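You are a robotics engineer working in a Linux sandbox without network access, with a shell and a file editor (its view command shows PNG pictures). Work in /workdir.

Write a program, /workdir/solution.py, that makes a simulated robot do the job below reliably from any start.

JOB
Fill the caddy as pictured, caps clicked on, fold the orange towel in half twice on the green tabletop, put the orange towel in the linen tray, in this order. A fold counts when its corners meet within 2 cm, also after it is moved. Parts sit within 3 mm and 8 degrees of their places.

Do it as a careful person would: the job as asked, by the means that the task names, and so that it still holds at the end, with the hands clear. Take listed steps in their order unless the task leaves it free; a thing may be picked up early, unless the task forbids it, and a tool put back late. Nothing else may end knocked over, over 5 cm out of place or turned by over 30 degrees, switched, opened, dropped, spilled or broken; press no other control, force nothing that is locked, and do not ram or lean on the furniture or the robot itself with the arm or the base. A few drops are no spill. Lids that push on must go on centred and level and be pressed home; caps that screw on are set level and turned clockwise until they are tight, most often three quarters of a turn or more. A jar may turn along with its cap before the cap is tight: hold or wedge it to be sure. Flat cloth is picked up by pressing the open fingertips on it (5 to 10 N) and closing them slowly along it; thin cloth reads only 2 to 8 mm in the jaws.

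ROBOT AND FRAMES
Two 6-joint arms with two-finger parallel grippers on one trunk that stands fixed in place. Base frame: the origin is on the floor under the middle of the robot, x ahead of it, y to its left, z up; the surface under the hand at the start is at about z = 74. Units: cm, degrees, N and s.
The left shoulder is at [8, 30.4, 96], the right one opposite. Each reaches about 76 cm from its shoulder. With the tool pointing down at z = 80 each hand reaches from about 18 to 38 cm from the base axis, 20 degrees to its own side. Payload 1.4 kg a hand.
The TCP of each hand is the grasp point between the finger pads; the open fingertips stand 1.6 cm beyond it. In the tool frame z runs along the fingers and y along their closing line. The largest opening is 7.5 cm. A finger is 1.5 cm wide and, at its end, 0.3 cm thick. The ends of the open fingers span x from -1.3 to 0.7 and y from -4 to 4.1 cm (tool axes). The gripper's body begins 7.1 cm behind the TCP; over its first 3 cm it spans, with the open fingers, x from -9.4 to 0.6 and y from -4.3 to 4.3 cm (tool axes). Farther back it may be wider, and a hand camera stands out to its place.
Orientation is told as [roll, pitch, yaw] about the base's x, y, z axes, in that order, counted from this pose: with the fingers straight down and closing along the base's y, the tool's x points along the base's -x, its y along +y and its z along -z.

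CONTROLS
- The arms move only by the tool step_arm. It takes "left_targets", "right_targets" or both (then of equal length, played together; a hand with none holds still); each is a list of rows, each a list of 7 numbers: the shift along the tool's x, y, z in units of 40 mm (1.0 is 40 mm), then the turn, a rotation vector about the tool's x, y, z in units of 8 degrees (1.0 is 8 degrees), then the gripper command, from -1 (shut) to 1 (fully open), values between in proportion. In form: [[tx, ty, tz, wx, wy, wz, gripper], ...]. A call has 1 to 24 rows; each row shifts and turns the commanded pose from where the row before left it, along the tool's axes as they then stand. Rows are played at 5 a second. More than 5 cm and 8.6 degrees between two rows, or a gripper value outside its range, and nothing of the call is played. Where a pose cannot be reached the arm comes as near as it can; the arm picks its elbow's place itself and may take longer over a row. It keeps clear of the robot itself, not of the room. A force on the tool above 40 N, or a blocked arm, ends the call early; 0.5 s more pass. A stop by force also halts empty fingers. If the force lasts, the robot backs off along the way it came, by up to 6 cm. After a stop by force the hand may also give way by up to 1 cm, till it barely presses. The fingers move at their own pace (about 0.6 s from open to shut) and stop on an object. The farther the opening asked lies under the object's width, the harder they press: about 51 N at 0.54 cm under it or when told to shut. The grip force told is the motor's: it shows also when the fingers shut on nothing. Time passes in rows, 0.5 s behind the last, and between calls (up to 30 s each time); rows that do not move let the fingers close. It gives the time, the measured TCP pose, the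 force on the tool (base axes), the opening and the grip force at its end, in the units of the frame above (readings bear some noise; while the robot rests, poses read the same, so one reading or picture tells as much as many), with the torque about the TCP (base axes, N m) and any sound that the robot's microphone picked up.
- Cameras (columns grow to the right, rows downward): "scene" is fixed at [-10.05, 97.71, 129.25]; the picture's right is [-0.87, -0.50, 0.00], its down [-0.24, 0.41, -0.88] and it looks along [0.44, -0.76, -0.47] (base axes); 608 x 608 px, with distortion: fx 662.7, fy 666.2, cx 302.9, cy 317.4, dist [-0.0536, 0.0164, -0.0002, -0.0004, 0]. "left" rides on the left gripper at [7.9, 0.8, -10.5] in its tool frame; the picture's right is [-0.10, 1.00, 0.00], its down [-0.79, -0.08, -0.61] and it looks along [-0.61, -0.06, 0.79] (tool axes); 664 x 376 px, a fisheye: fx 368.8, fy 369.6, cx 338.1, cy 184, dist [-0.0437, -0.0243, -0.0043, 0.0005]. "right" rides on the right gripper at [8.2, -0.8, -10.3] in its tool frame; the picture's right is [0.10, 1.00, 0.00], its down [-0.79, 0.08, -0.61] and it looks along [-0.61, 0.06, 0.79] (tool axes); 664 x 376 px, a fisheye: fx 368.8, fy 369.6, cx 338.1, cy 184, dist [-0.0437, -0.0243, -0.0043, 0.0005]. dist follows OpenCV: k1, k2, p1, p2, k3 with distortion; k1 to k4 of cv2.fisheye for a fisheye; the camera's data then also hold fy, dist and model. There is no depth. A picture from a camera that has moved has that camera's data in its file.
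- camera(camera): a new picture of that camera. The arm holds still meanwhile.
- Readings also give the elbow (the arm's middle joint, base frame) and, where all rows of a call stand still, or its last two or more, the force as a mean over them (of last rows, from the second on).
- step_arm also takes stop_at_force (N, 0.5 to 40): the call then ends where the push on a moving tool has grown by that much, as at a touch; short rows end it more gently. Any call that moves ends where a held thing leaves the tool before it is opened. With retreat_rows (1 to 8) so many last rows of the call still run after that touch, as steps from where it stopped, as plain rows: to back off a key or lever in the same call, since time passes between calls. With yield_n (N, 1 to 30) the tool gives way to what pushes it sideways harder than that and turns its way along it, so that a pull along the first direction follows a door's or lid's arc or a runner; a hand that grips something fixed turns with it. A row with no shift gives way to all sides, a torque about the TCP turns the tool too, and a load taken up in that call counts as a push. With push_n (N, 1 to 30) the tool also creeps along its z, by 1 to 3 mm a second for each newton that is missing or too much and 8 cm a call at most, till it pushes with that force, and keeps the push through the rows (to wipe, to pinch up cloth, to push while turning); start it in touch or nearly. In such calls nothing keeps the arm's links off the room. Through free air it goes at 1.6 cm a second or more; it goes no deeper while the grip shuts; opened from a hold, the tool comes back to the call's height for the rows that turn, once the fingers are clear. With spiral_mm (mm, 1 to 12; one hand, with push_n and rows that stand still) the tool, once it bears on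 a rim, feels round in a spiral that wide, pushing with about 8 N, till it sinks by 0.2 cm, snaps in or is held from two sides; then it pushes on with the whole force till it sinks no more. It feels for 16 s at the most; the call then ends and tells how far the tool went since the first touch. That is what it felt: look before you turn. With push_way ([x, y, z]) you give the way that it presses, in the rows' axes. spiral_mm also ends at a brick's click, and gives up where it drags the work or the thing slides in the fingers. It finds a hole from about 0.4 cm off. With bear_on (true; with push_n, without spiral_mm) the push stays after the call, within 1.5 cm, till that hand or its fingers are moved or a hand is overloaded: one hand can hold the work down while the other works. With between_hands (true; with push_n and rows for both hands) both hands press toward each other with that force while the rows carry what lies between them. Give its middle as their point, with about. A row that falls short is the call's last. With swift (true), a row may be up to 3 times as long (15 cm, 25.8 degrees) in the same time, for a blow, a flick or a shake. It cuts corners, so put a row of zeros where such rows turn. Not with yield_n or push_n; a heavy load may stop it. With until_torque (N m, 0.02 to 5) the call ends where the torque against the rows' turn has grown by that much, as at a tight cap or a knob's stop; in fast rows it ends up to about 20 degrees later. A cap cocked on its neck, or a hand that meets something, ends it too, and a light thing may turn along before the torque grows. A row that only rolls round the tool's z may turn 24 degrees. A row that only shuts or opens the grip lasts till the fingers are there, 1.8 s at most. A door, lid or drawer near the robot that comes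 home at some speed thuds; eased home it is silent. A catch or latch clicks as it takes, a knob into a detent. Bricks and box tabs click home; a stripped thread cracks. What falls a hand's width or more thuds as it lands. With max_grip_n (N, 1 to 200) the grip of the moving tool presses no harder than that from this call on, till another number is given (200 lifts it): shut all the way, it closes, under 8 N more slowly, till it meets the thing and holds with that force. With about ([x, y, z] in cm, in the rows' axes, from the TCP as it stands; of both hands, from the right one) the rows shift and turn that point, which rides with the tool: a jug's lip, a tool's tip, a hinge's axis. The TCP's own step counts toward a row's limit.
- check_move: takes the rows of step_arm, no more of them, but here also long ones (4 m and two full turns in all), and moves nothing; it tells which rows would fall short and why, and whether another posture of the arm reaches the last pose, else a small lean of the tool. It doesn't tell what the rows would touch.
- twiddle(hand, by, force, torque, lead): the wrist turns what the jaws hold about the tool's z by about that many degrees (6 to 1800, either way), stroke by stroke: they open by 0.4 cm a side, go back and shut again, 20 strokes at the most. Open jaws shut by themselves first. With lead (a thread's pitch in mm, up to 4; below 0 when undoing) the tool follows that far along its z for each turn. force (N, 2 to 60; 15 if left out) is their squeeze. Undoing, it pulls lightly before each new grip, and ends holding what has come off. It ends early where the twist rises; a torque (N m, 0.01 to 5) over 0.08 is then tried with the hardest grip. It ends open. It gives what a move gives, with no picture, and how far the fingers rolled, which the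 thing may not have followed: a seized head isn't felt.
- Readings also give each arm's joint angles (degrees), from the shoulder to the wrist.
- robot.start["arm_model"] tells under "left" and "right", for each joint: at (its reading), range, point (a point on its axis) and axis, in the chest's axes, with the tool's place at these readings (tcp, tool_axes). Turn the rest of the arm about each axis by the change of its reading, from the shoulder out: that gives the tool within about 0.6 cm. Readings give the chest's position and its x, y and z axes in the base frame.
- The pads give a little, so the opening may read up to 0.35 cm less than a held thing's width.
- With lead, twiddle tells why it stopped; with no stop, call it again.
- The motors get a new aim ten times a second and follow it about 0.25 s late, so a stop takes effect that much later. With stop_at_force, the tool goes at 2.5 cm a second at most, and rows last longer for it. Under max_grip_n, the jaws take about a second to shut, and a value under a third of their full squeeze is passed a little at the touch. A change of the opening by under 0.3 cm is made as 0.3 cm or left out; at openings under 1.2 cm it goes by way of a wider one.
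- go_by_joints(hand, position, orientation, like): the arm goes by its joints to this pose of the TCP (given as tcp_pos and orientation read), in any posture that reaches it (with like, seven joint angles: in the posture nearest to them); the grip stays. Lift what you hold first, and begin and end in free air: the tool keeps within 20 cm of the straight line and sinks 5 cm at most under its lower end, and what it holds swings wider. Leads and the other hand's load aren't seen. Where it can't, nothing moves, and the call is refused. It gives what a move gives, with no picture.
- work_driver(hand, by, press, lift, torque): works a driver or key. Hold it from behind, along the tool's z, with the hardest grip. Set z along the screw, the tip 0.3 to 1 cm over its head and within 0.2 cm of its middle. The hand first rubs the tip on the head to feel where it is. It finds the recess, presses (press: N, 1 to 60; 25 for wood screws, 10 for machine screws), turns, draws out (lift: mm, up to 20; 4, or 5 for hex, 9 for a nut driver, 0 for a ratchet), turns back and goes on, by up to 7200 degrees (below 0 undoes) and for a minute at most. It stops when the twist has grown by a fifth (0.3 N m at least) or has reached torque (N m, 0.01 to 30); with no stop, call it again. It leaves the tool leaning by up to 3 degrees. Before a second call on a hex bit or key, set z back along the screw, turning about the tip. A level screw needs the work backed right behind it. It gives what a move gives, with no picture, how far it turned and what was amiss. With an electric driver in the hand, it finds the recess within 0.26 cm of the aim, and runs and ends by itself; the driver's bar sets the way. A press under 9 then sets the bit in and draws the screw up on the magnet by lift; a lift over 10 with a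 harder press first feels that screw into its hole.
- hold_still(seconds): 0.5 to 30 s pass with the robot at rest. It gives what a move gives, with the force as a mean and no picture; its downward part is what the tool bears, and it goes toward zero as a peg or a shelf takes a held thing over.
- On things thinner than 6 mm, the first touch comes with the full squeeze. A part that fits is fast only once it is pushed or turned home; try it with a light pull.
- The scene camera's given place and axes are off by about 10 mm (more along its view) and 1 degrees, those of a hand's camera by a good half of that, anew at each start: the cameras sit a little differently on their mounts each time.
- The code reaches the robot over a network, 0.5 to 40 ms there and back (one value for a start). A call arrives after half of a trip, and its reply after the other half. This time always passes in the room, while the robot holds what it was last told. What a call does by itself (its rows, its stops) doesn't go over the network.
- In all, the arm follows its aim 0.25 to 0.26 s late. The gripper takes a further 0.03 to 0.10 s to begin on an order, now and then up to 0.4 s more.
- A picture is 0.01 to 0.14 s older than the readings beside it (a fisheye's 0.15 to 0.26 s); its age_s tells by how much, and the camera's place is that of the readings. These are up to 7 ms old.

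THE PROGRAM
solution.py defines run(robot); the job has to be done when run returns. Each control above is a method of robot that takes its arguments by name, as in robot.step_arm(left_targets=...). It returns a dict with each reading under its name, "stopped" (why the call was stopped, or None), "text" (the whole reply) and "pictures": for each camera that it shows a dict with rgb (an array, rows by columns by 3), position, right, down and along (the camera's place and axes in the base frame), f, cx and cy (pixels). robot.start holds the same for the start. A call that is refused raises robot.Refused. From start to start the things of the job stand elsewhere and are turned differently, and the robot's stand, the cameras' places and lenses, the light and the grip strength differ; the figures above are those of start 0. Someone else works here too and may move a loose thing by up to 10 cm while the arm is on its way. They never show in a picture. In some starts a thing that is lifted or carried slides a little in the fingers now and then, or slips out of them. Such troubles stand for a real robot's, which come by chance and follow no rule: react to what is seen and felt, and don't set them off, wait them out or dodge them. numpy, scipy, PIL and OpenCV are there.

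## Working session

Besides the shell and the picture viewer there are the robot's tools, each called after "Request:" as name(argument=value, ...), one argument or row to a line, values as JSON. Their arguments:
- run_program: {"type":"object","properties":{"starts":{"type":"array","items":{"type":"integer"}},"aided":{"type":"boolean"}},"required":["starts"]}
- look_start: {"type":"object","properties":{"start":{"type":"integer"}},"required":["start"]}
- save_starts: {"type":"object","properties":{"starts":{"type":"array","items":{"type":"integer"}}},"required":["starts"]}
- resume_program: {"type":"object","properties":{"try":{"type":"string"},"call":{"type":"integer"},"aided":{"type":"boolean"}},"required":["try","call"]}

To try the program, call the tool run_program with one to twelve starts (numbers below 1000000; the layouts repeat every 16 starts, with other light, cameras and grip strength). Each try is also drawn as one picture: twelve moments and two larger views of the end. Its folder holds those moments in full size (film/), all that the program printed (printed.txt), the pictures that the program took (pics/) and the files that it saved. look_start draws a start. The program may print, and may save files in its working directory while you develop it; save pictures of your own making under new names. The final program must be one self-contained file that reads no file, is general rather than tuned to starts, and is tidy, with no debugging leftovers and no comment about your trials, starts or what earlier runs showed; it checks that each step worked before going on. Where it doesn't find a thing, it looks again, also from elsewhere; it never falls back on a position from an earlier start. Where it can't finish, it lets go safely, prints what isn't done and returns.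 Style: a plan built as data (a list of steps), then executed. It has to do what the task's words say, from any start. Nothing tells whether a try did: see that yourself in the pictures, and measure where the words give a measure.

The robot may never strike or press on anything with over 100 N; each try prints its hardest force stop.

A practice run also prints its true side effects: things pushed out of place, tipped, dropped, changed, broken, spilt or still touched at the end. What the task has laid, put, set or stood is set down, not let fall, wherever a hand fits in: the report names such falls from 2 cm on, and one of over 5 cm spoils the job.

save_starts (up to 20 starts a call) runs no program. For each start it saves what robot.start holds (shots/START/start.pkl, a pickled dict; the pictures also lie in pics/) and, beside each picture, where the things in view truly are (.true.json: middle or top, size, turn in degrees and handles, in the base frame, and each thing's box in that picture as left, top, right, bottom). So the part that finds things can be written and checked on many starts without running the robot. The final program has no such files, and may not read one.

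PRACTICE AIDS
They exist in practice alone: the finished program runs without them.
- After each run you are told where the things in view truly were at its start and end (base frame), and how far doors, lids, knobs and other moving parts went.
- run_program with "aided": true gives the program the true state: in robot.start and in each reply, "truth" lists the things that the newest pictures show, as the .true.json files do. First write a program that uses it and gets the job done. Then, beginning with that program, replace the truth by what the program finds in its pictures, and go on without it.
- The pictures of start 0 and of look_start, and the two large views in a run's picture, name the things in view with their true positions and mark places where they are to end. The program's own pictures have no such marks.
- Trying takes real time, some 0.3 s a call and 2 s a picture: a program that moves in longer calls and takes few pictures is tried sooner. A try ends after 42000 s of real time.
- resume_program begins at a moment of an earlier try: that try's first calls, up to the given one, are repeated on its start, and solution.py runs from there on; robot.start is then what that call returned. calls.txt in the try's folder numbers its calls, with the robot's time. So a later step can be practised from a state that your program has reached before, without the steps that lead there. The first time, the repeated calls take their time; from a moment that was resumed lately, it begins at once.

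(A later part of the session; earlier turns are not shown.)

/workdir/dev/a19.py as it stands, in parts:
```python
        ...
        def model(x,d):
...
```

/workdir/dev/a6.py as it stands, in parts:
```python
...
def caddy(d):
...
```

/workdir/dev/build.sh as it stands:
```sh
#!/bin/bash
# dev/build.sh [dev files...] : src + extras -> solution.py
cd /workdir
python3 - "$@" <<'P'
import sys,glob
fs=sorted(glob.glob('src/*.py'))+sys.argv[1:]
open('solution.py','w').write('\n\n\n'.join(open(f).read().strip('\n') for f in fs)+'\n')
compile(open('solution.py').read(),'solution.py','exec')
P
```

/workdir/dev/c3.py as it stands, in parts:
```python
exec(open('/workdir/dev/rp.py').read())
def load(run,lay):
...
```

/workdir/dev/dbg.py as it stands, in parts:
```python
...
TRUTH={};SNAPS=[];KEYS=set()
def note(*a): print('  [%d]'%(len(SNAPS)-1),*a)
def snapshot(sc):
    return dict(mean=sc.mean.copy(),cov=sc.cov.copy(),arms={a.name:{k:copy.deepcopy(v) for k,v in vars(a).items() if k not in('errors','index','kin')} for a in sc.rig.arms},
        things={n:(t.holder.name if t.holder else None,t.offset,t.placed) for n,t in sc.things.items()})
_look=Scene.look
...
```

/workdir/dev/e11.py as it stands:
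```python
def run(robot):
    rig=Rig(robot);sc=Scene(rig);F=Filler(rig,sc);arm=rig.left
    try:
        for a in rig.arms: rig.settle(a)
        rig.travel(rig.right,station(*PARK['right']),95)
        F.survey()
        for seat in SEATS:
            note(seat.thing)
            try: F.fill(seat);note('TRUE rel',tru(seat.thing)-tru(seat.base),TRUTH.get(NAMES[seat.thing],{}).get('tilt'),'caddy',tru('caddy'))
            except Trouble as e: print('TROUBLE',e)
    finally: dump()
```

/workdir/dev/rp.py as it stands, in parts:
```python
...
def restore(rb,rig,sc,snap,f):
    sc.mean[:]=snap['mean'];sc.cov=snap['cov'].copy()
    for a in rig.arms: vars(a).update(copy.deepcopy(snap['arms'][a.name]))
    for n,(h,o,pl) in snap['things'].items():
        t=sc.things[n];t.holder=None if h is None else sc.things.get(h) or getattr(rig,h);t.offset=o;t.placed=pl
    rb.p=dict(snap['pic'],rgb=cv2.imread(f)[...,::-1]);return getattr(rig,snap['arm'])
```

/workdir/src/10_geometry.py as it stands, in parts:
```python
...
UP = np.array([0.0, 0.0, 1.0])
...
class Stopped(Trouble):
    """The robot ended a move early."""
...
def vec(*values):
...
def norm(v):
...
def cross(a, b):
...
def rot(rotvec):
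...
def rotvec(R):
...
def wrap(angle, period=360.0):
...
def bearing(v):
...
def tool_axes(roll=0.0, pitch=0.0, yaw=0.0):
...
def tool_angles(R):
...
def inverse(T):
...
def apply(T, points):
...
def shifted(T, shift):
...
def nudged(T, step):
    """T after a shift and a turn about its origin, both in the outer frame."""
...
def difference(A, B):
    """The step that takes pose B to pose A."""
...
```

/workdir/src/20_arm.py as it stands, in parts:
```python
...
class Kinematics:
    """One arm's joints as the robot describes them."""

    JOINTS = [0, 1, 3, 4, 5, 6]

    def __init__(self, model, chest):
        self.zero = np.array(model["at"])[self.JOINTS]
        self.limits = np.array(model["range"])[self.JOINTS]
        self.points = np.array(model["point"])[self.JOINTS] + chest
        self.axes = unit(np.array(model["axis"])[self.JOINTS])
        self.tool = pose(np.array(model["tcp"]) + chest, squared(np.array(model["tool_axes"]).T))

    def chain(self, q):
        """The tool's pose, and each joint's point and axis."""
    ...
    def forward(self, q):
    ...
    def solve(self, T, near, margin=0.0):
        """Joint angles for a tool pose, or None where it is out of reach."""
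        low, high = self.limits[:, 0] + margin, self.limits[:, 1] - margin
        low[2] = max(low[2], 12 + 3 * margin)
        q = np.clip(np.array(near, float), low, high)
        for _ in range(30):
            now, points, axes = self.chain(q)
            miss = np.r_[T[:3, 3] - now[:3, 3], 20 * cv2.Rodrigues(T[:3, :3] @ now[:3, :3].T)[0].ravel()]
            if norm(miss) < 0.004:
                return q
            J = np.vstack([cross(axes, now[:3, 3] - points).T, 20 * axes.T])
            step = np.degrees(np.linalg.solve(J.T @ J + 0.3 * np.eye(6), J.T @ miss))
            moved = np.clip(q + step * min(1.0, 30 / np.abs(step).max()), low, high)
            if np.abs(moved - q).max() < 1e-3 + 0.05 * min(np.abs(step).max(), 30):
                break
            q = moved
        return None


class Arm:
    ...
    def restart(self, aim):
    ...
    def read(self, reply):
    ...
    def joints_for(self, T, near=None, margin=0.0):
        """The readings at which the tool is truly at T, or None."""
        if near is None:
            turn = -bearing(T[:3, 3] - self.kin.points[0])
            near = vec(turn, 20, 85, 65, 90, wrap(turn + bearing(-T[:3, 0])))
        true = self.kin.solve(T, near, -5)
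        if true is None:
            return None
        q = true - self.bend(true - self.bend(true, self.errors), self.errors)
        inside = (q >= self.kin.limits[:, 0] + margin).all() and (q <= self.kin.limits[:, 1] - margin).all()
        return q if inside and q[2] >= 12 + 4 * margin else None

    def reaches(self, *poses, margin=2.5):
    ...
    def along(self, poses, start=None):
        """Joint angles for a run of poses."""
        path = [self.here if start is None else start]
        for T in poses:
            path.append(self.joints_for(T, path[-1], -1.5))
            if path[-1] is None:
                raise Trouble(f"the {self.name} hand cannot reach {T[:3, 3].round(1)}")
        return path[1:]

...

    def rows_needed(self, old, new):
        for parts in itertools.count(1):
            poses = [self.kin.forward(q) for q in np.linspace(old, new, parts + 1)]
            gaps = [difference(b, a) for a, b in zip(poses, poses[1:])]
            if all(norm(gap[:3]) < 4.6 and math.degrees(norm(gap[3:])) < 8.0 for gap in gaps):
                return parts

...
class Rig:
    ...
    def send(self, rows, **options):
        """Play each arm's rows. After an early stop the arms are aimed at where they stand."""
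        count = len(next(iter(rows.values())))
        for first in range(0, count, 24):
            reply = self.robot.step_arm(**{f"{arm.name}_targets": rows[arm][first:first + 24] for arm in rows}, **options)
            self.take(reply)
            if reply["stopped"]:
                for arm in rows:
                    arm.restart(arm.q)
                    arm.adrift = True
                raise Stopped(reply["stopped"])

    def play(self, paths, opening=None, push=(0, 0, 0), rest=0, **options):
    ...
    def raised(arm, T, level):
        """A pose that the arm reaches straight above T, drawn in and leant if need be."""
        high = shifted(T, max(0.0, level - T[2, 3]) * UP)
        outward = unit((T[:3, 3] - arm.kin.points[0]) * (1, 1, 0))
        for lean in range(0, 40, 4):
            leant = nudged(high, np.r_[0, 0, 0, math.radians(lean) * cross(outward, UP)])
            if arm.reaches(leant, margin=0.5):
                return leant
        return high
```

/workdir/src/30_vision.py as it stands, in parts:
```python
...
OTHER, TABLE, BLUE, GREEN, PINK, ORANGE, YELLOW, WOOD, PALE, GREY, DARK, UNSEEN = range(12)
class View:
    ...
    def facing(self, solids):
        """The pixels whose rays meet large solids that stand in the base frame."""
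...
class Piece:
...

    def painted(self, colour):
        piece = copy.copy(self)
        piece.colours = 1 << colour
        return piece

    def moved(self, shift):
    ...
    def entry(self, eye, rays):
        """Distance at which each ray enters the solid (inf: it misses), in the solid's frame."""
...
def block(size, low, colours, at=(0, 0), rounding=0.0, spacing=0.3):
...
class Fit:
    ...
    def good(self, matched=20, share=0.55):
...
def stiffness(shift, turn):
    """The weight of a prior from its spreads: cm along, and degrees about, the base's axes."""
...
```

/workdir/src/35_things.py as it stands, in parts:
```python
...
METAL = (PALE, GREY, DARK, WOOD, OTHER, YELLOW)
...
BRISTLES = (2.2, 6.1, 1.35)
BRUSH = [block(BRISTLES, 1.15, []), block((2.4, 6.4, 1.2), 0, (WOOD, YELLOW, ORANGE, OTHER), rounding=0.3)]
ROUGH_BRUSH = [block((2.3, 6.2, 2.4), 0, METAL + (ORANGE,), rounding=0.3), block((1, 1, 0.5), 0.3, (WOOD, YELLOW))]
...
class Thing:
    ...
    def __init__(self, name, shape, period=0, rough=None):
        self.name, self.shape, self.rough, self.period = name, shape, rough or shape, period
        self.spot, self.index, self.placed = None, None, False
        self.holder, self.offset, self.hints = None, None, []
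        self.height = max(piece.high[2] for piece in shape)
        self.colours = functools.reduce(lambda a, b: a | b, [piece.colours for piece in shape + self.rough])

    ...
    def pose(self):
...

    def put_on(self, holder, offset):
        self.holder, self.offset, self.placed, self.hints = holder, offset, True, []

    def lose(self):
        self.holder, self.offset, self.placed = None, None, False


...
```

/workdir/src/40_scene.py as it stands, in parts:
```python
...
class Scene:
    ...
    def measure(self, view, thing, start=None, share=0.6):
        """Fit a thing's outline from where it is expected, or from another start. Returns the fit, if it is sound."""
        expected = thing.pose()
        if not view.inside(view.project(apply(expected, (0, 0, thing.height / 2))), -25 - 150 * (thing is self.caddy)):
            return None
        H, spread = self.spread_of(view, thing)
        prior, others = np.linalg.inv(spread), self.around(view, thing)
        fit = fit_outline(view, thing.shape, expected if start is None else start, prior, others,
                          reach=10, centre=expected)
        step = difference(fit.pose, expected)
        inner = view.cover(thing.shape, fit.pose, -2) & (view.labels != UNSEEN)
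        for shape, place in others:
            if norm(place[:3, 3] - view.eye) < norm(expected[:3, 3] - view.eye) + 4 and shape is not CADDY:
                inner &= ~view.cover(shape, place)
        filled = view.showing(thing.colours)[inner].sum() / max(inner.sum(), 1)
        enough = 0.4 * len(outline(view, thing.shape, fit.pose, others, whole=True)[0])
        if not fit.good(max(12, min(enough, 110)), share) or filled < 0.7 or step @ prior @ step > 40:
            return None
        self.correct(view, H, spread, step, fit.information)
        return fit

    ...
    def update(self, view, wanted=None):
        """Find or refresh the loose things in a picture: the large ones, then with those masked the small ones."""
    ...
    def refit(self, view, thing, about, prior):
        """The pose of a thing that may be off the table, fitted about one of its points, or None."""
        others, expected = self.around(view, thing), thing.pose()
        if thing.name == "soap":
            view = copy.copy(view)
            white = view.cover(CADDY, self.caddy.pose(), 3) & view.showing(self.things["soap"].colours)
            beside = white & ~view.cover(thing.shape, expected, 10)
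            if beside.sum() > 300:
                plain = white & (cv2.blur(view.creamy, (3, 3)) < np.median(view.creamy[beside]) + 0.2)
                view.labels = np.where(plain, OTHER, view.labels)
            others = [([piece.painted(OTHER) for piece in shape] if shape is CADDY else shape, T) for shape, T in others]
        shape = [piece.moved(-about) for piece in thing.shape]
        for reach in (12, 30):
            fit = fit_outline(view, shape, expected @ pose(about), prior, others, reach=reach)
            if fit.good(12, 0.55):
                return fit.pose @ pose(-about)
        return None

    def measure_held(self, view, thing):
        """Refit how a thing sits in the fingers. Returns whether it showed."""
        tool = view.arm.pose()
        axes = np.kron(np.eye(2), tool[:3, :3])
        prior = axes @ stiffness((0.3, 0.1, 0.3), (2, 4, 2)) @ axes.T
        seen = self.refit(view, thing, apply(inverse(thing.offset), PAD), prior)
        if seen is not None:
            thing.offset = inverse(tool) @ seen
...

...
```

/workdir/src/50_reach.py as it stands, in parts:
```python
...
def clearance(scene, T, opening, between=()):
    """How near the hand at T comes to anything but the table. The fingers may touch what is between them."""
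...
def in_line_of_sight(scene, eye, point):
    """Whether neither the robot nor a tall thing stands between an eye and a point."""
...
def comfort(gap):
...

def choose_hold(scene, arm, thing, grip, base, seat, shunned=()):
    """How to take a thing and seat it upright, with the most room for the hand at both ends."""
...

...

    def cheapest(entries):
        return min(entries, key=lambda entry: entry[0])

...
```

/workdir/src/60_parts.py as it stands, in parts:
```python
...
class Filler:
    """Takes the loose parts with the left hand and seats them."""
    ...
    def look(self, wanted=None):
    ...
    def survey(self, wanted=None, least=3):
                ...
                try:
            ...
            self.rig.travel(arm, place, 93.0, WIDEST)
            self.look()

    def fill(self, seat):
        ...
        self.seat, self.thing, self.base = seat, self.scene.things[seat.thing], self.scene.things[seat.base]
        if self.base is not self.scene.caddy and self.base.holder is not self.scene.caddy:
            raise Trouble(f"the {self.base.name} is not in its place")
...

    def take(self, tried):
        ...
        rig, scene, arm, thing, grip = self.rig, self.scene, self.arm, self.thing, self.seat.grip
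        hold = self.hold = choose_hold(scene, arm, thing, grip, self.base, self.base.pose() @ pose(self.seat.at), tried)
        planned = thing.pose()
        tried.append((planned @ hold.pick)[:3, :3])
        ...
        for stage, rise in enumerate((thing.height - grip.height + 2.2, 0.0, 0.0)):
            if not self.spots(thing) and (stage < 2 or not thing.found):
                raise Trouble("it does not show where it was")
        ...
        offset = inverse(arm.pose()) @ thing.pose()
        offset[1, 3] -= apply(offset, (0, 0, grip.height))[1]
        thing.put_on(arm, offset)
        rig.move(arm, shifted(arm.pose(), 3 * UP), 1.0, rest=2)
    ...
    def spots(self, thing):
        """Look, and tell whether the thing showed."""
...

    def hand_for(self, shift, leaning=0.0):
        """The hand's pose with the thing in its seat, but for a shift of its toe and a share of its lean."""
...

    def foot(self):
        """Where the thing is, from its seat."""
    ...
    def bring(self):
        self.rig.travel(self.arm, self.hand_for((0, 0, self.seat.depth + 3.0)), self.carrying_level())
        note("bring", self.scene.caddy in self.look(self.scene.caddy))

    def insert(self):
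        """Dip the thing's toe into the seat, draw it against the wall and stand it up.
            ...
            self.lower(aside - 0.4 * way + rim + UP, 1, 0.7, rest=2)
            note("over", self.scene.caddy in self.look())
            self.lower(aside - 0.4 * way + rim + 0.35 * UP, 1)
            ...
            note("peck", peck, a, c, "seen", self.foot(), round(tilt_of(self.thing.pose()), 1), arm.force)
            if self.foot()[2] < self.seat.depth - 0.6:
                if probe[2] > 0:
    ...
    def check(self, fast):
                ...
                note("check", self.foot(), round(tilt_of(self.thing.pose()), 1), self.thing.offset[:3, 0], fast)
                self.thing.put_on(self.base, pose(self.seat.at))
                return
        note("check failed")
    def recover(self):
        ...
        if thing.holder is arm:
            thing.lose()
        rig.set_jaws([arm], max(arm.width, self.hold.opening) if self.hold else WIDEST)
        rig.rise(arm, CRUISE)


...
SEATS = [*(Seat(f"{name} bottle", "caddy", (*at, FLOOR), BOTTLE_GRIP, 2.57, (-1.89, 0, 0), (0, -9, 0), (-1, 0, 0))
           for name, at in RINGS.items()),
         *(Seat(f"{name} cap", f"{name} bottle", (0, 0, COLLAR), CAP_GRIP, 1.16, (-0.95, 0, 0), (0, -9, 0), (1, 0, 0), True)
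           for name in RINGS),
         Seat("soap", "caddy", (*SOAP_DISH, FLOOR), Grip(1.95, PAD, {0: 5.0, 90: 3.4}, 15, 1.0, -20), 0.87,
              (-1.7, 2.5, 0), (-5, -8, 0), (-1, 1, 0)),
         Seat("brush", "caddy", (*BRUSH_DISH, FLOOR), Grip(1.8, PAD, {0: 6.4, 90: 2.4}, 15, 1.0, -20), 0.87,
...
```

View /workdir/v/a.png

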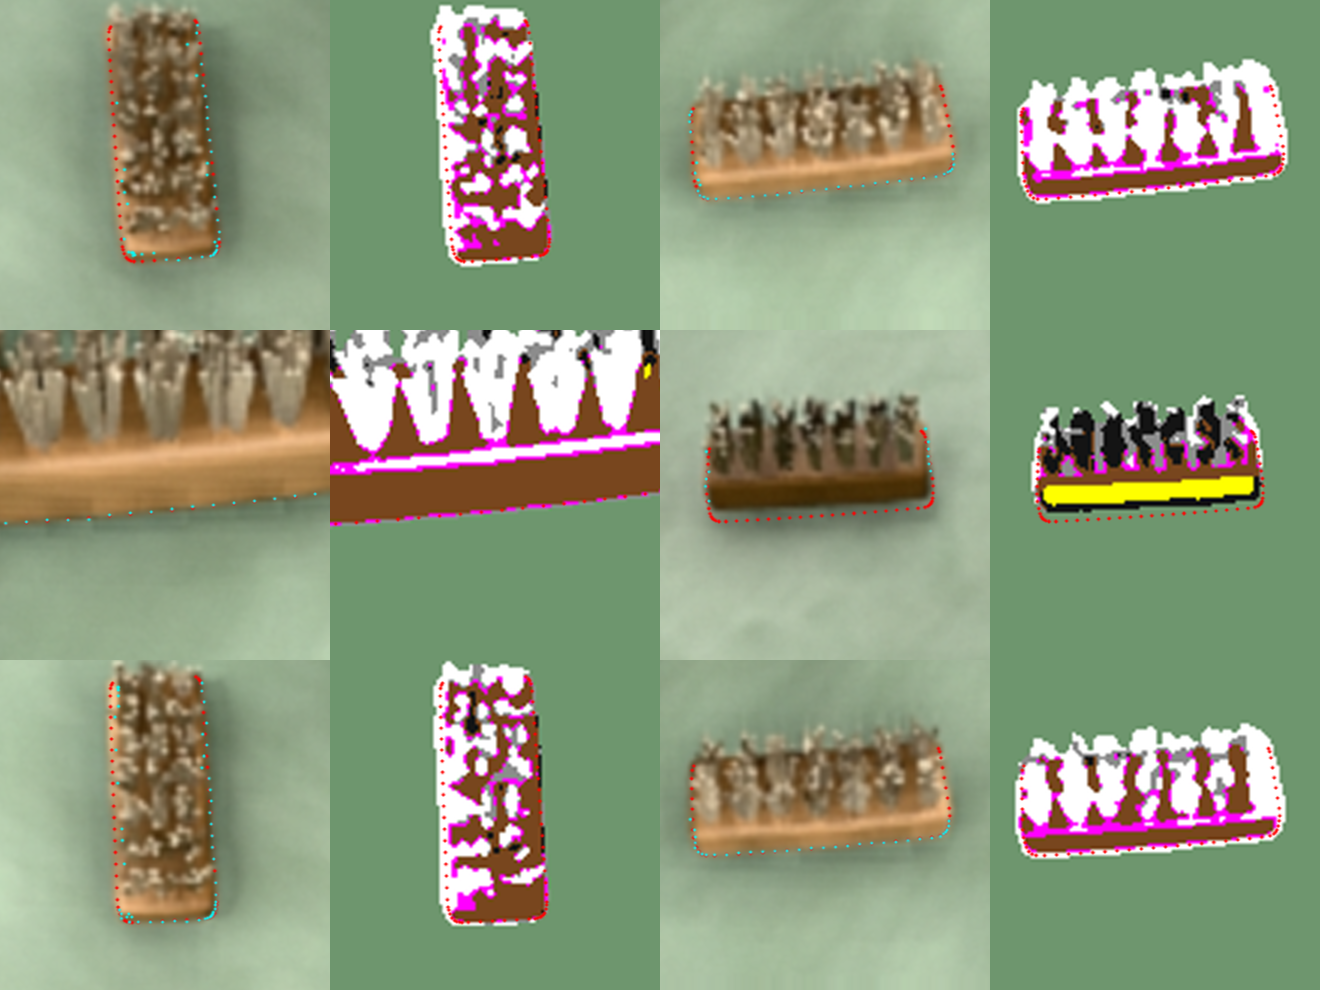

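```bash
cd /workdir && cat > dev/ed.py <<'E'
class Ed:
    def __init__(s,f): s.f='/workdir/'+f;s.s=open(s.f).read()
    def rep(s,a,b):
        assert s.s.count(a)==1,(s.s.count(a),a);s.s=s.s.replace(a,b);return s
    def between(s,a,b,new):
        i=s.s.index(a);j=s.s.index(b,i) if b else len(s.s);s.s=s.s[:i]+new+s.s[j:];return s
    def __enter__(s): return s
    def __exit__(s,t,*a):
        if t is None: open(s.f,'w').write(s.s)
E
python3 - <<'P'
import sys;sys.path.insert(0,'dev');from ed import Ed
with Ed('src/20_arm.py') as e:
    e.rep('''        self.limits = np.array(model["range"])[self.JOINTS]
''','''        self.limits = np.array(model["range"], float)[self.JOINTS]
        self.limits[2, 0] = self.STRAIGHTEST
''')
    e.rep('''    JOINTS = [0, 1, 3, 4, 5, 6]
''','''    JOINTS = [0, 1, 3, 4, 5, 6]
    STRAIGHTEST = 19.0
''')
    e.rep('''        low[2] = max(low[2], 12 + 3 * margin)
''','''        low[2] += 2 * margin
''')
    e.rep('''        return q if inside and q[2] >= 12 + 4 * margin else None''','''        return q if inside and q[2] >= Kinematics.STRAIGHTEST + 4 * margin else None''')
    e.rep("path.append(self.joints_for(T, path[-1], -1.5))","path.append(self.joints_for(T, path[-1], -1.0))")
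    e.rep('''            if reply["stopped"]:
                for arm in rows:
                    arm.restart(arm.q)
                    arm.adrift = True
                raise Stopped(reply["stopped"])
''','''            astray = first + 24 >= count and any(arm.astray() for arm in rows)
            if astray:
                note("ASTRAY", reply["text"], [arm.aim - arm.q for arm in rows])
            if reply["stopped"] or astray:
                for arm in rows:
                    arm.restart(arm.q)
                    arm.adrift = True
                raise Stopped(reply["stopped"] or "the arm did not follow")
''')
    e.rep('''    def rows_needed(''','''    def astray(self):
        """Whether the tool stands far from where it was sent."""
        gap = difference(self.kin.forward(self.goal), self.kin.forward(self.q))
        return norm(gap[:3]) > 4.0 or math.degrees(norm(gap[3:])) > 14

    def rows_needed(''')
    e.rep("if arm.reaches(leant, margin=0.5):","if arm.reaches(leant, margin=2.0):")
with Ed('src/30_vision.py') as e:
    e.rep('''    def painted(self, colour):
        piece = copy.copy(self)
        piece.colours = 1 << colour
''','''    def painted(self, *colours):
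        piece = copy.copy(self)
        piece.colours = sum(1 << colour for colour in colours)
''')
with Ed('src/35_things.py') as e:
    e.rep("block((2.4, 6.4, 1.2), 0, (WOOD, YELLOW, ORANGE, OTHER), rounding=0.3)]","block((2.4, 6.4, 1.2), 0, METAL + (ORANGE,), rounding=0.3)]")
with Ed('src/40_scene.py') as e:
    e.rep('''-25 - 150 * (thing is self.caddy)):''','''-25 - 20 * thing.height - 200 * (thing is self.caddy)):''')
    e.rep('''        if not fit.good(max(12, min(enough, 110)), share) or filled < 0.7 or step @ prior @ step > 40:
            return None
''','''        surprise = step @ prior @ step
        glimpsed = start is None and thing.found and fit.good(30, 0.75) and surprise < 20
        if not (glimpsed or fit.good(max(12, min(enough, 110)), share)) or filled < 0.7 or surprise > 40:
            return None
''')
    e.rep('''                        thing.lose()
            for thing in group:''','''                        thing.lose()
                elif thing.seated and thing.name.endswith("bottle") and self.measure(view, thing, share=0.7):
                    seen.add(thing)
            for thing in group:''')
    e.rep('''        shape = [piece.moved(-about) for piece in thing.shape]
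''','''        shape = [piece.moved(-about) for piece in thing.shape]
        if thing.name == "brush":
            shape[1] = shape[1].painted(WOOD, YELLOW, ORANGE, OTHER)
''')
    e.rep("stiffness((0.3, 0.1, 0.3), (2, 4, 2))","stiffness((0.3, 0.1, 0.3), (1.5, 4, 0.7 if thing.period else 2))")
with Ed('src/35_things.py') as e:
    e.rep('''    def put_on(self, holder, offset):
        self.holder, self.offset, self.placed, self.hints = holder, offset, True, []
''','''    def put_on(self, holder, offset, seated=False):
        self.holder, self.offset, self.seated, self.placed, self.hints = holder, offset, seated, True, []
''')
    e.rep("self.holder, self.offset, self.placed = None, None, False","self.holder, self.offset, self.seated, self.placed = None, None, False, False")
    e.rep("self.holder, self.offset, self.hints = None, None, []","self.holder, self.offset, self.seated, self.hints = None, None, False, []")
with Ed('src/50_reach.py') as e:
    e.between('def choose_hold(','    def cheapest(','''def choose_hold(scene, arm, thing, grip, base, seat, ways_in, shunned=()):
    """How to take a thing and seat it upright, with the most room for the hand at both ends.

    ways_in are the poses, in the seat's frame, that the thing passes on its way there.
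    """
    thin, lying = thing.name == "coin", thing.pose()
    between = (thing, thing.holder, None if base is scene.caddy else base)

    def best(at, turn, roll, pitch, opening, tried=()):
        ranked, upright = [], bearing(at[:3, 0])
        for yaw in range(-120, 121, 10) if turn is None else [wrap(upright + turn)]:
            R = tool_axes(roll, pitch, yaw)
            T = pose(apply(at, (0, 0, grip.height)) - R @ grip.point, R)
            gap = clearance(scene, T, opening, between)
            repeats = sum(math.degrees(norm(rotvec(R @ other.T))) < 14 for other in tried)
            hidden = at is lying and not in_line_of_sight(scene, apply(T, arm.mount[:3, 3]) + 3 * UP, at[:3, 3] + UP)
            cost = abs(wrap(yaw - facing(arm, at[:3, 3]))) / 150 + 0.5 * repeats + 0.5 * hidden - comfort(gap)
            ranked.append((cost, gap, T))
        for cost, gap, T in sorted(ranked, key=lambda entry: entry[0]):
            passed = [shifted(T, 5 * UP)] if at is lying else [at @ way @ inverse(at) @ T for way in ways_in]
            if gap > -0.6 and arm.reaches(T, *passed, margin=3.0):
                least = min(gap, clearance(scene, passed[-1], opening, between))
                return cost + comfort(gap) - comfort(least), least, inverse(at) @ T
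        return math.inf, None, None

''')
with Ed('src/60_parts.py') as e:
    e.rep('''        hold = self.hold = choose_hold(scene, arm, thing, grip, self.base, self.base.pose() @ pose(self.seat.at), tried)
''','''        rim, seat = self.seat.depth * UP, self.base.pose() @ pose(self.seat.at)
        ways_in = [pose(rim + 3 * UP), self.leant(rim + UP, 1), self.leant(rim - 0.5 * UP, 1)]
        hold = self.hold = choose_hold(scene, arm, thing, grip, self.base, seat, ways_in, tried)
''')
    e.rep("if not self.spots(thing) and (stage < 2 or not thing.found):","if not self.spots(thing) and (stage == 0 or not thing.found):")
    e.rep('''        offset[1, 3] -= apply(offset, (0, 0, grip.height))[1]
''','''        if thing.period:
            across = max((sign * axis for axis in offset[:3, :2].T for sign in (1, -1)), key=lambda axis: axis[1])
            offset = nudged(offset, np.r_[0, 0, 0, cross(across, vec(0, 1, 0))])
        offset[1, 3] -= apply(offset, (0, 0, grip.height))[1]
''')
    e.between('    def hand_for(','    def foot(','''    def leant(self, shift, leaning):
        """The thing's pose in its seat's frame, for a shift of its toe and a share of its lean."""
        return pose(vec(*self.seat.toe) + shift, rot(np.radians(self.seat.lean) * leaning)) @ pose(-vec(*self.seat.toe))

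    def hand_for(self, shift, leaning=0.0):
        upright = pose(R=(self.hold.place @ inverse(self.hold.pick))[:3, :3])
        return self.base.pose() @ pose(self.seat.at) @ self.leant(shift, leaning) @ upright @ inverse(self.thing.offset)

''')
    e.rep('''        note("bring", self.scene.caddy in self.look(self.scene.caddy))''','''        note("bring", [t.name for t in self.look(self.scene.caddy) if t.seated or t is self.scene.caddy])''')
    e.rep('''note("over", self.scene.caddy in self.look())''','''self.look()''')
    e.rep('''                self.thing.put_on(self.base, pose(self.seat.at))
                return''','''                self.thing.put_on(self.base, pose(self.seat.at), seated=True)
                return''')
    e.rep("if self.foot()[2] < self.seat.depth - 0.6:","if self.foot()[2] < self.seat.depth - min(0.6, 0.5 * self.seat.depth):")
    e.rep('''15, 1.0, -20), 0.87,
              (-1.7, 2.5, 0), (-5, -8, 0), (-1, 1, 0)),''','''15, 1.0, -25), 0.87,
              (1.7, 0, 0), (0, 6, 0), (1, 0, 0)),''')
    e.rep('''15, 1.0, -20), 0.87,
              (-1.2, 3.2, 0), (-4, -10, 0), (-1, 1, 0)),''','''15, 1.0, -25), 0.87,
              (1.2, 0, 0), (0, 8, 0), (1, 0, 0)),''')
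    e.rep("self.base.holder is not self.scene.caddy:","not self.base.seated:")
with Ed('dev/dbg.py') as e:
    e.rep("t.offset,t.placed)","t.offset,t.placed,t.seated)")
with Ed('dev/rp.py') as e:
    e.rep("for n,(h,o,pl) in","for n,(h,o,pl,*se) in").rep("t.placed=pl","t.placed=pl;t.seated=se[0] if se else h in('caddy',)")
P
cat > dev/c5.py <<'E'
exec(open('/workdir/dev/c3.py').read().split("if __name__")[0])
for run,lay,ids in(('015_start25',9,(17,18,25,26,34,41,42,43)),('015_start32',0,(34,35,42,70,71,91,92,93,97,115))):
  S,rig,sc,go=load(run,lay)
  for i in ids:
    a=go(i);v=sc.look(a);T=inverse(sc.caddy.pose())@a.pose();t0=time.time();seen=sc.update(v);print(i,'%.1f'%(time.time()-t0),[t.name for t in seen],difference(inverse(sc.caddy.pose())@a.pose(),T)[:3])
  for i,k in ((2,0),(13,1),(29,3),(36,3),(53,6),(69,7),(95,8),(109,9)):
    if i>=len(S) or (lay==9 and i>40): continue
    go(i);F=Filler(rig,sc);seat=F.seat=SEATS[k];F.thing,F.base=sc.things[seat.thing],sc.things[seat.base]
    if not F.thing.found: continue
    rim=seat.depth*UP;t0=time.time();h=choose_hold(sc,rig.left,F.thing,seat.grip,F.base,F.base.pose()@pose(seat.at),[pose(rim+3*UP),F.leant(rim+UP,1),F.leant(rim-.5*UP,1)])
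    print(seat.thing,'%.1f'%(time.time()-t0),tool_angles((F.thing.pose()@h.pick)[:3,:3]),tool_angles(h.place[:3,:3]),h.width,vec(*h.gaps))
E
python3 dev/c5.py
```

```text
17 0.2 ['caddy'] [ 0.15 -0.11 -0.28]
18 0.2 ['caddy'] [ 0.03 -0.09 -0.14]
25 0.3 ['blue bottle', 'caddy'] [ 0.43 -0.18  0.02]
26 0.2 ['blue bottle', 'brush', 'caddy'] [ 0.07 -0.1   0.03]
34 0.3 ['blue bottle'] [ 0.09 -0.03  0.09]
41 0.3 ['blue bottle', 'pink bottle', 'green bottle'] [ 0.28 -0.08  0.09]
42 0.3 ['blue bottle', 'pink bottle', 'green bottle'] [0.13 0.01 0.13]
43 0.3 ['blue bottle', 'pink bottle', 'green bottle'] [ 0.22 -0.04  0.05]
blue bottle 1.3 [ -0. -30.  10.] [ -0.   -30.     1.38] 3.8 [4.14 3.05]
green bottle 1.4 [  0. -30.  -0.] [ -0.   -30.     1.44] 3.8 [4.14 1.45]
blue cap 1.3 [  0. -35.  20.] [  0.   -35.     0.99] 2.7 [2.49 2.57]
blue cap 1.3 [ -0. -35.  20.] [  0.   -35.     0.65] 2.7 [2.41 2.57]
34 0.3 ['blue bottle', 'caddy', 'pink bottle', 'green bottle'] [ 0.05 -0.11 -0.02]
35 0.3 ['blue bottle', 'caddy', 'pink bottle', 'green bottle'] [ 0.06 -0.14 -0.07]
42 0.3 ['blue bottle', 'caddy', 'pink bottle'] [ 0.08 -0.05 -0.03]
70 0.3 ['pink bottle', 'caddy', 'brush', 'coin holder'] [ 0.01 -0.17 -0.05]
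71 0.3 ['pink bottle', 'caddy', 'brush', 'mug'] [ 0.05  0.09 -0.07]
91 0.3 ['blue bottle', 'caddy', 'brush', 'mug'] [ 0.22 -0.2   0.04]
92 0.3 ['pink bottle', 'caddy', 'brush'] [ 0.07  0.03 -0.06]
93 0.4 ['pink bottle', 'caddy', 'brush', 'mug'] [ 0.05  0.04 -0.07]
97 0.3 ['coin holder'] [-0.04 -0.1  -0.01]
115 0.3 ['caddy'] [ 0.05 -0.02  0.03]
green bottle 1.4 [  0. -10. -10.] [  0.  -10.   10.7] 3.8 [4.01 1.48]
blue cap 1.2 [  0. -10. -60.] [  0.   -10.    10.98] 2.7 [2.54 2.56]
blue cap 1.3 [ -0. -10.  10.] [ -0.   -10.    10.99] 2.7 [1.98 2.56]
soap 1.2 [ -0.   -25.     0.81] [  0. -25.   0.] 5.0 [1.65 0.41]
brush 1.0 [  0.   -25.   120.99] [  0. -25.  -0.] 6.4 [3.05 0.2 ]
mug 1.2 [0. 0. 0.] [ 0.  0. -9.] 4.85 [0.09 0.89]
coin 0.9 [  0.     0.   -10.46] [  3. -45.   0.] 0.2 [1.48 1.35]
```

```bash
cd /workdir && python3 - <<'P'
import sys;sys.path.insert(0,'dev');from ed import Ed
with Ed('dev/dbg.py') as e:
    e.rep("def note(*a): print('  [%d]'%(len(SNAPS)-1),*a)","""_print=print;LOG=open('log.txt','w')
def note(*a): _print('  [%d]'%(len(SNAPS)-1),*a,file=LOG,flush=True)
def print(*a): note('##',*a);_print(' '.join(map(str,a))[:150])""")
P
dev/build.sh dev/dbg.py dev/e11.py
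```

```text
(no output)
```

Request:
run_program(
  starts=[25,32,19,28],
  aided=true,
)

```text
start 25: the program ran to its end; ended at 332 s after 226 calls; force stops 0; side effects: none; picture: runs/016_start25/film.png
truly, at the start (base frame, cm): shampoo bottle middle [40.2, 43.4, 79.1], turned 6.0 degrees; shower gel bottle middle [48.3, 29.9, 79.1], turned -89.0 degrees; conditioner bottle middle [35.6, 6.2, 79.1], turned -2.0 degrees; tooth mug middle [32.8, 23.6, 77.5], turned -169.0 degrees; guest soap middle [33.2, 34.1, 75.1], turned 139.0 degrees; small nail brush middle [60.2, 13.9, 75.2], turned -20.0 degrees; shower coin middle [41.5, 9.9, 75.8], turned -120.0 degrees; blue bottle cap middle [33.8, 46.8, 75.0], turned -160.0 degrees; green bottle cap middle [60.0, 48.8, 75.0], turned 14.0 degrees; pink bottle cap middle [41.3, 49.5, 75.0], turned -52.0 degrees; orange towel middle [52.8, -15.2, 76.1], its own corners [[53.4, -9.5, 74.2], [59.2, -24.7, 74.3], [51.0, -27.8, 75.4], [49.1, -2.6, 74.3]], 25% lying open; green tabletop top [62.0, -6.0, 74.0], turned 90.0 degrees; kit basket top [53.7, -43.5, 74.4], turned -77.0 degrees; token holder middle [41.6, 9.8, 74.7], turned -120.0 degrees; shower caddy middle [60.0, 31.5, 75.7], turned -90.0 degrees
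truly, at the end (base frame, cm): shampoo bottle middle [63.0, 38.7, 79.9], turned 6.0 degrees; shower gel bottle middle [63.1, 32.6, 79.9], turned -89.0 degrees; conditioner bottle middle [63.2, 26.3, 79.9], turned 19.0 degrees; tooth mug middle [56.8, 39.3, 78.3], turned -154.0 degrees; guest soap middle [56.7, 33.2, 75.9], turned 90.0 degrees; small nail brush middle [60.2, 13.9, 75.2], turned -20.0 degrees; shower coin middle [63.4, 21.9, 76.1], turned -89.0 degrees; blue bottle cap middle [63.0, 38.7, 84.9], turned 176.0 degrees; green bottle cap middle [63.1, 32.6, 84.9], turned 3.0 degrees; pink bottle cap middle [63.2, 26.3, 84.9], turned -72.0 degrees; orange towel middle [52.8, -15.2, 76.1], its own corners [[53.4, -9.5, 74.2], [59.2, -24.7, 74.3], [51.0, -27.8, 75.4], [49.1, -2.6, 74.3]], 25% lying open; green tabletop top [62.0, -6.0, 74.0], turned 90.0 degrees; kit basket top [53.7, -43.5, 74.4], turned -77.0 degrees; shower caddy middle [59.9, 31.5, 75.7], turned -89.0 degrees; token holder middle [41.6, 9.8, 74.7], turned -120.0 degrees; leaflet middle [82.0, 27.0, 87.3], turned -92.0 degrees
brush: the hand has no room to take and seat the brush
brush: the hand has no room to take and seat the brush
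brush: the hand has no room to take and seat the brush
brush: the hand has no room to take and seat the brush
brush: the hand has no room to take and seat the brush
brush: the hand has no room to take and seat the brush
brush: the hand has no room to take and seat the brush
TROUBLE the brush would not go into its place

start 32: the program ran to its end; ended at 627 s after 442 calls; force stops 0; side effects: none; picture: runs/016_start32/film.png
truly, at the start (base frame, cm): shampoo bottle middle [19.2, 56.8, 79.1], turned -134.0 degrees; shower gel bottle middle [36.9, 20.3, 79.1], turned 151.0 degrees; conditioner bottle middle [21.8, 31.2, 79.1], turned 36.0 degrees; tooth mug middle [19.0, 41.0, 77.5], turned -3.0 degrees; guest soap middle [34.1, 50.4, 75.1], turned -88.0 degrees; small nail brush middle [27.1, 49.6, 75.2], turned 32.0 degrees; shower coin middle [28.3, 24.3, 75.8], turned -100.0 degrees; blue bottle cap middle [29.1, 12.2, 75.0], turned 49.0 degrees; green bottle cap middle [44.3, 18.5, 75.0], turned 83.0 degrees; pink bottle cap middle [27.5, 37.0, 75.0], turned 96.0 degrees; orange towel middle [40.3, -12.3, 76.0], its own corners [[39.9, -6.4, 74.2], [48.2, -20.5, 74.3], [40.5, -25.2, 75.0], [33.3, 2.5, 74.3]], 26% lying open; green tabletop top [47.0, -1.0, 74.0], turned 90.0 degrees; kit basket top [37.0, -36.2, 74.4], turned -98.0 degrees; linen tray middle [37.0, -36.2, 76.2], turned -98.0 degrees; token holder middle [28.5, 24.2, 74.7], turned -100.0 degrees; shower caddy middle [45.0, 36.5, 75.7], turned -90.0 degrees
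truly, at the end (base frame, cm): shampoo bottle middle [48.3, 43.7, 79.9], turned -160.0 degrees; shower gel bottle middle [48.3, 37.6, 79.9], turned 172.0 degrees; conditioner bottle middle [48.3, 31.3, 79.9], turned -11.0 degrees; tooth mug middle [42.0, 44.3, 78.3], turned -12.0 degrees; guest soap middle [41.9, 38.3, 75.9], turned -90.0 degrees; small nail brush middle [41.7, 31.6, 76.5], turned -90.0 degrees; shower coin middle [48.3, 26.8, 76.1], turned -88.0 degrees; blue bottle cap middle [48.3, 43.7, 84.9], turned 121.0 degrees; green bottle cap middle [48.3, 37.6, 84.9], turned 117.0 degrees; pink bottle cap middle [48.3, 31.3, 84.9], turned 23.0 degrees; orange towel middle [40.3, -12.3, 76.0], its own corners [[39.9, -6.4, 74.2], [48.2, -20.5, 74.3], [40.5, -25.2, 75.0], [33.3, 2.5, 74.3]], 26% lying open; green tabletop top [47.0, -1.0, 74.0], turned 90.0 degrees; kit basket top [37.0, -36.2, 74.4], turned -98.0 degrees; shower caddy middle [45.0, 36.5, 75.7], turned -90.0 degrees; token holder middle [28.5, 24.2, 74.7], turned -100.0 degrees; leaflet middle [67.0, 27.1, 87.3], turned -92.0 degrees
soap: it does not go in
brush: it does not go in
brush: it does not go in

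start 19: the program ran to its end; ended at 418 s after 276 calls; force stops 0; side effects: none; picture: runs/016_start19/film.png
truly, at the start (base frame, cm): shampoo bottle middle [37.7, 28.3, 79.1], turned 106.0 degrees; shower gel bottle middle [30.6, 25.3, 79.1], turned -142.0 degrees; conditioner bottle middle [23.1, 5.9, 79.1], turned -79.0 degrees; tooth mug middle [50.5, 47.9, 77.5], turned 121.0 degrees; guest soap middle [30.7, 37.0, 75.1], turned -88.0 degrees; small nail brush middle [21.4, 41.3, 75.2], turned -54.0 degrees; shower coin middle [31.2, 18.2, 75.8], turned -92.0 degrees; blue bottle cap middle [21.6, 31.5, 75.0], turned -120.0 degrees; green bottle cap middle [22.4, 26.7, 75.0], turned 0.0 degrees; pink bottle cap middle [32.9, 11.2, 75.0], turned -81.0 degrees; orange towel middle [49.4, -18.9, 76.1], its own corners [[45.7, -14.4, 74.2], [60.3, -21.5, 74.3], [56.8, -29.7, 74.9], [37.4, -12.3, 74.3]], 25% lying open; green tabletop top [52.0, -11.0, 74.0], turned 90.0 degrees; kit basket top [37.2, -47.9, 74.4], turned -92.0 degrees; token holder middle [31.4, 18.2, 74.7], turned -92.0 degrees; shower caddy middle [50.0, 26.5, 75.7], turned -90.0 degrees; linen tray middle [37.2, -47.9, 76.2], turned -92.0 degrees
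truly, at the end (base frame, cm): shampoo bottle middle [53.2, 33.7, 79.9], turned 105.0 degrees; shower gel bottle middle [53.2, 27.6, 79.9], turned -132.0 degrees; conditioner bottle middle [53.3, 21.4, 79.9], turned -49.0 degrees; tooth mug middle [47.0, 34.3, 78.3], turned 111.0 degrees; guest soap middle [46.8, 28.2, 75.9], turned -90.0 degrees; small nail brush middle [46.9, 21.5, 76.1], turned 90.0 degrees; shower coin middle [53.4, 16.8, 76.1], turned -91.0 degrees; blue bottle cap middle [21.6, 31.5, 75.0], turned -120.0 degrees; green bottle cap middle [22.4, 26.7, 75.0], turned 0.0 degrees; pink bottle cap middle [53.3, 21.4, 84.9], turned -70.0 degrees; orange towel middle [49.4, -18.9, 76.1], its own corners [[45.7, -14.4, 74.2], [60.3, -21.5, 74.3], [56.8, -29.7, 74.9], [37.4, -12.3, 74.3]], 25% lying open; green tabletop top [52.0, -11.0, 74.0], turned 90.0 degrees; kit basket top [37.2, -47.9, 74.4], turned -92.0 degrees; shower caddy middle [50.0, 26.5, 75.7], turned -90.0 degrees; token holder middle [31.3, 18.2, 74.7], turned -92.0 degrees; leaflet middle [69.6, 19.9, 87.3], turned -85.0 degrees
blue cap: the arm did not follow
blue cap: the arm did not follow
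blue cap: the arm did not follow
blue cap: the arm did not follow
blue cap: the arm did not follow
blue cap: the arm did not follow
blue cap: the arm did not follow
TROUBLE the blue cap would not go into its place
green cap: the arm did not follow
green cap: it does not show where it was
green cap: the arm did not follow
green cap: it does not show where it was
green cap: the arm did not follow
green cap: it does not show where it was
green cap: the arm did not follow
TROUBLE the green cap would not go into its place
brush: stopped in row 5 (left hand): the held thing left the tool; the commanded pose is now the measured one

start 28: the program ran to its end; ended at 413 s after 278 calls; force stops 0; side effects: none; picture: runs/016_start28/film.png
truly, at the start (base frame, cm): shampoo bottle middle [28.2, -6.1, 79.1], turned 131.0 degrees; shower gel bottle middle [21.8, 31.4, 79.1], turned -20.0 degrees; conditioner bottle middle [22.7, 44.1, 79.1], turned -147.0 degrees; tooth mug middle [35.7, 23.8, 77.5], turned 44.0 degrees; guest soap middle [30.1, 35.9, 75.1], turned -178.0 degrees; small nail brush middle [37.3, -1.3, 75.2], turned 174.0 degrees; shower coin middle [46.7, 1.6, 75.8], turned -109.0 degrees; blue bottle cap middle [22.4, 23.8, 75.0], turned -30.0 degrees; green bottle cap middle [24.7, 17.0, 75.0], turned -99.0 degrees; pink bottle cap middle [53.0, 41.3, 75.0], turned 118.0 degrees; orange towel middle [40.5, -23.9, 76.1], its own corners [[37.6, -18.9, 74.2], [50.9, -28.2, 74.3], [46.0, -35.7, 75.1], [27.9, -13.4, 74.3]], 26% lying open; green tabletop top [52.0, -16.0, 74.0], turned 90.0 degrees; kit basket top [46.3, -58.1, 74.4], turned -71.0 degrees; token holder middle [46.9, 1.5, 74.7], turned -109.0 degrees; shower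 caddy middle [50.0, 21.5, 75.7], turned -90.0 degrees
truly, at the end (base frame, cm): shampoo bottle middle [53.1, 28.7, 79.9], turned 166.0 degrees; shower gel bottle middle [53.2, 22.5, 79.9], turned -69.0 degrees; conditioner bottle middle [53.3, 16.3, 79.9], turned -158.0 degrees; tooth mug middle [47.0, 29.3, 78.3], turned 54.0 degrees; guest soap middle [47.7, 23.6, 76.8], turned 91.0 degrees; small nail brush middle [46.8, 16.5, 76.1], turned -90.0 degrees; shower coin middle [53.2, 11.8, 76.1], turned -88.0 degrees; blue bottle cap middle [53.1, 28.7, 84.9], turned 56.0 degrees; green bottle cap middle [53.2, 22.5, 84.9], turned -28.0 degrees; pink bottle cap middle [53.3, 16.3, 84.9], turned 98.0 degrees; orange towel middle [40.5, -23.9, 76.1], its own corners [[37.6, -18.9, 74.2], [50.9, -28.2, 74.3], [46.0, -35.7, 75.1], [27.9, -13.4, 74.3]], 26% lying open; green tabletop top [52.0, -16.0, 74.0], turned 90.0 degrees; kit basket top [46.3, -58.1, 74.4], turned -71.0 degrees; shower caddy middle [49.9, 21.5, 75.7], turned -90.0 degrees; token holder middle [46.8, 1.6, 74.7], turned -109.0 degrees; leaflet middle [71.0, 19.4, 87.3], turned -94.0 degrees
green bottle: it does not show where it was
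```

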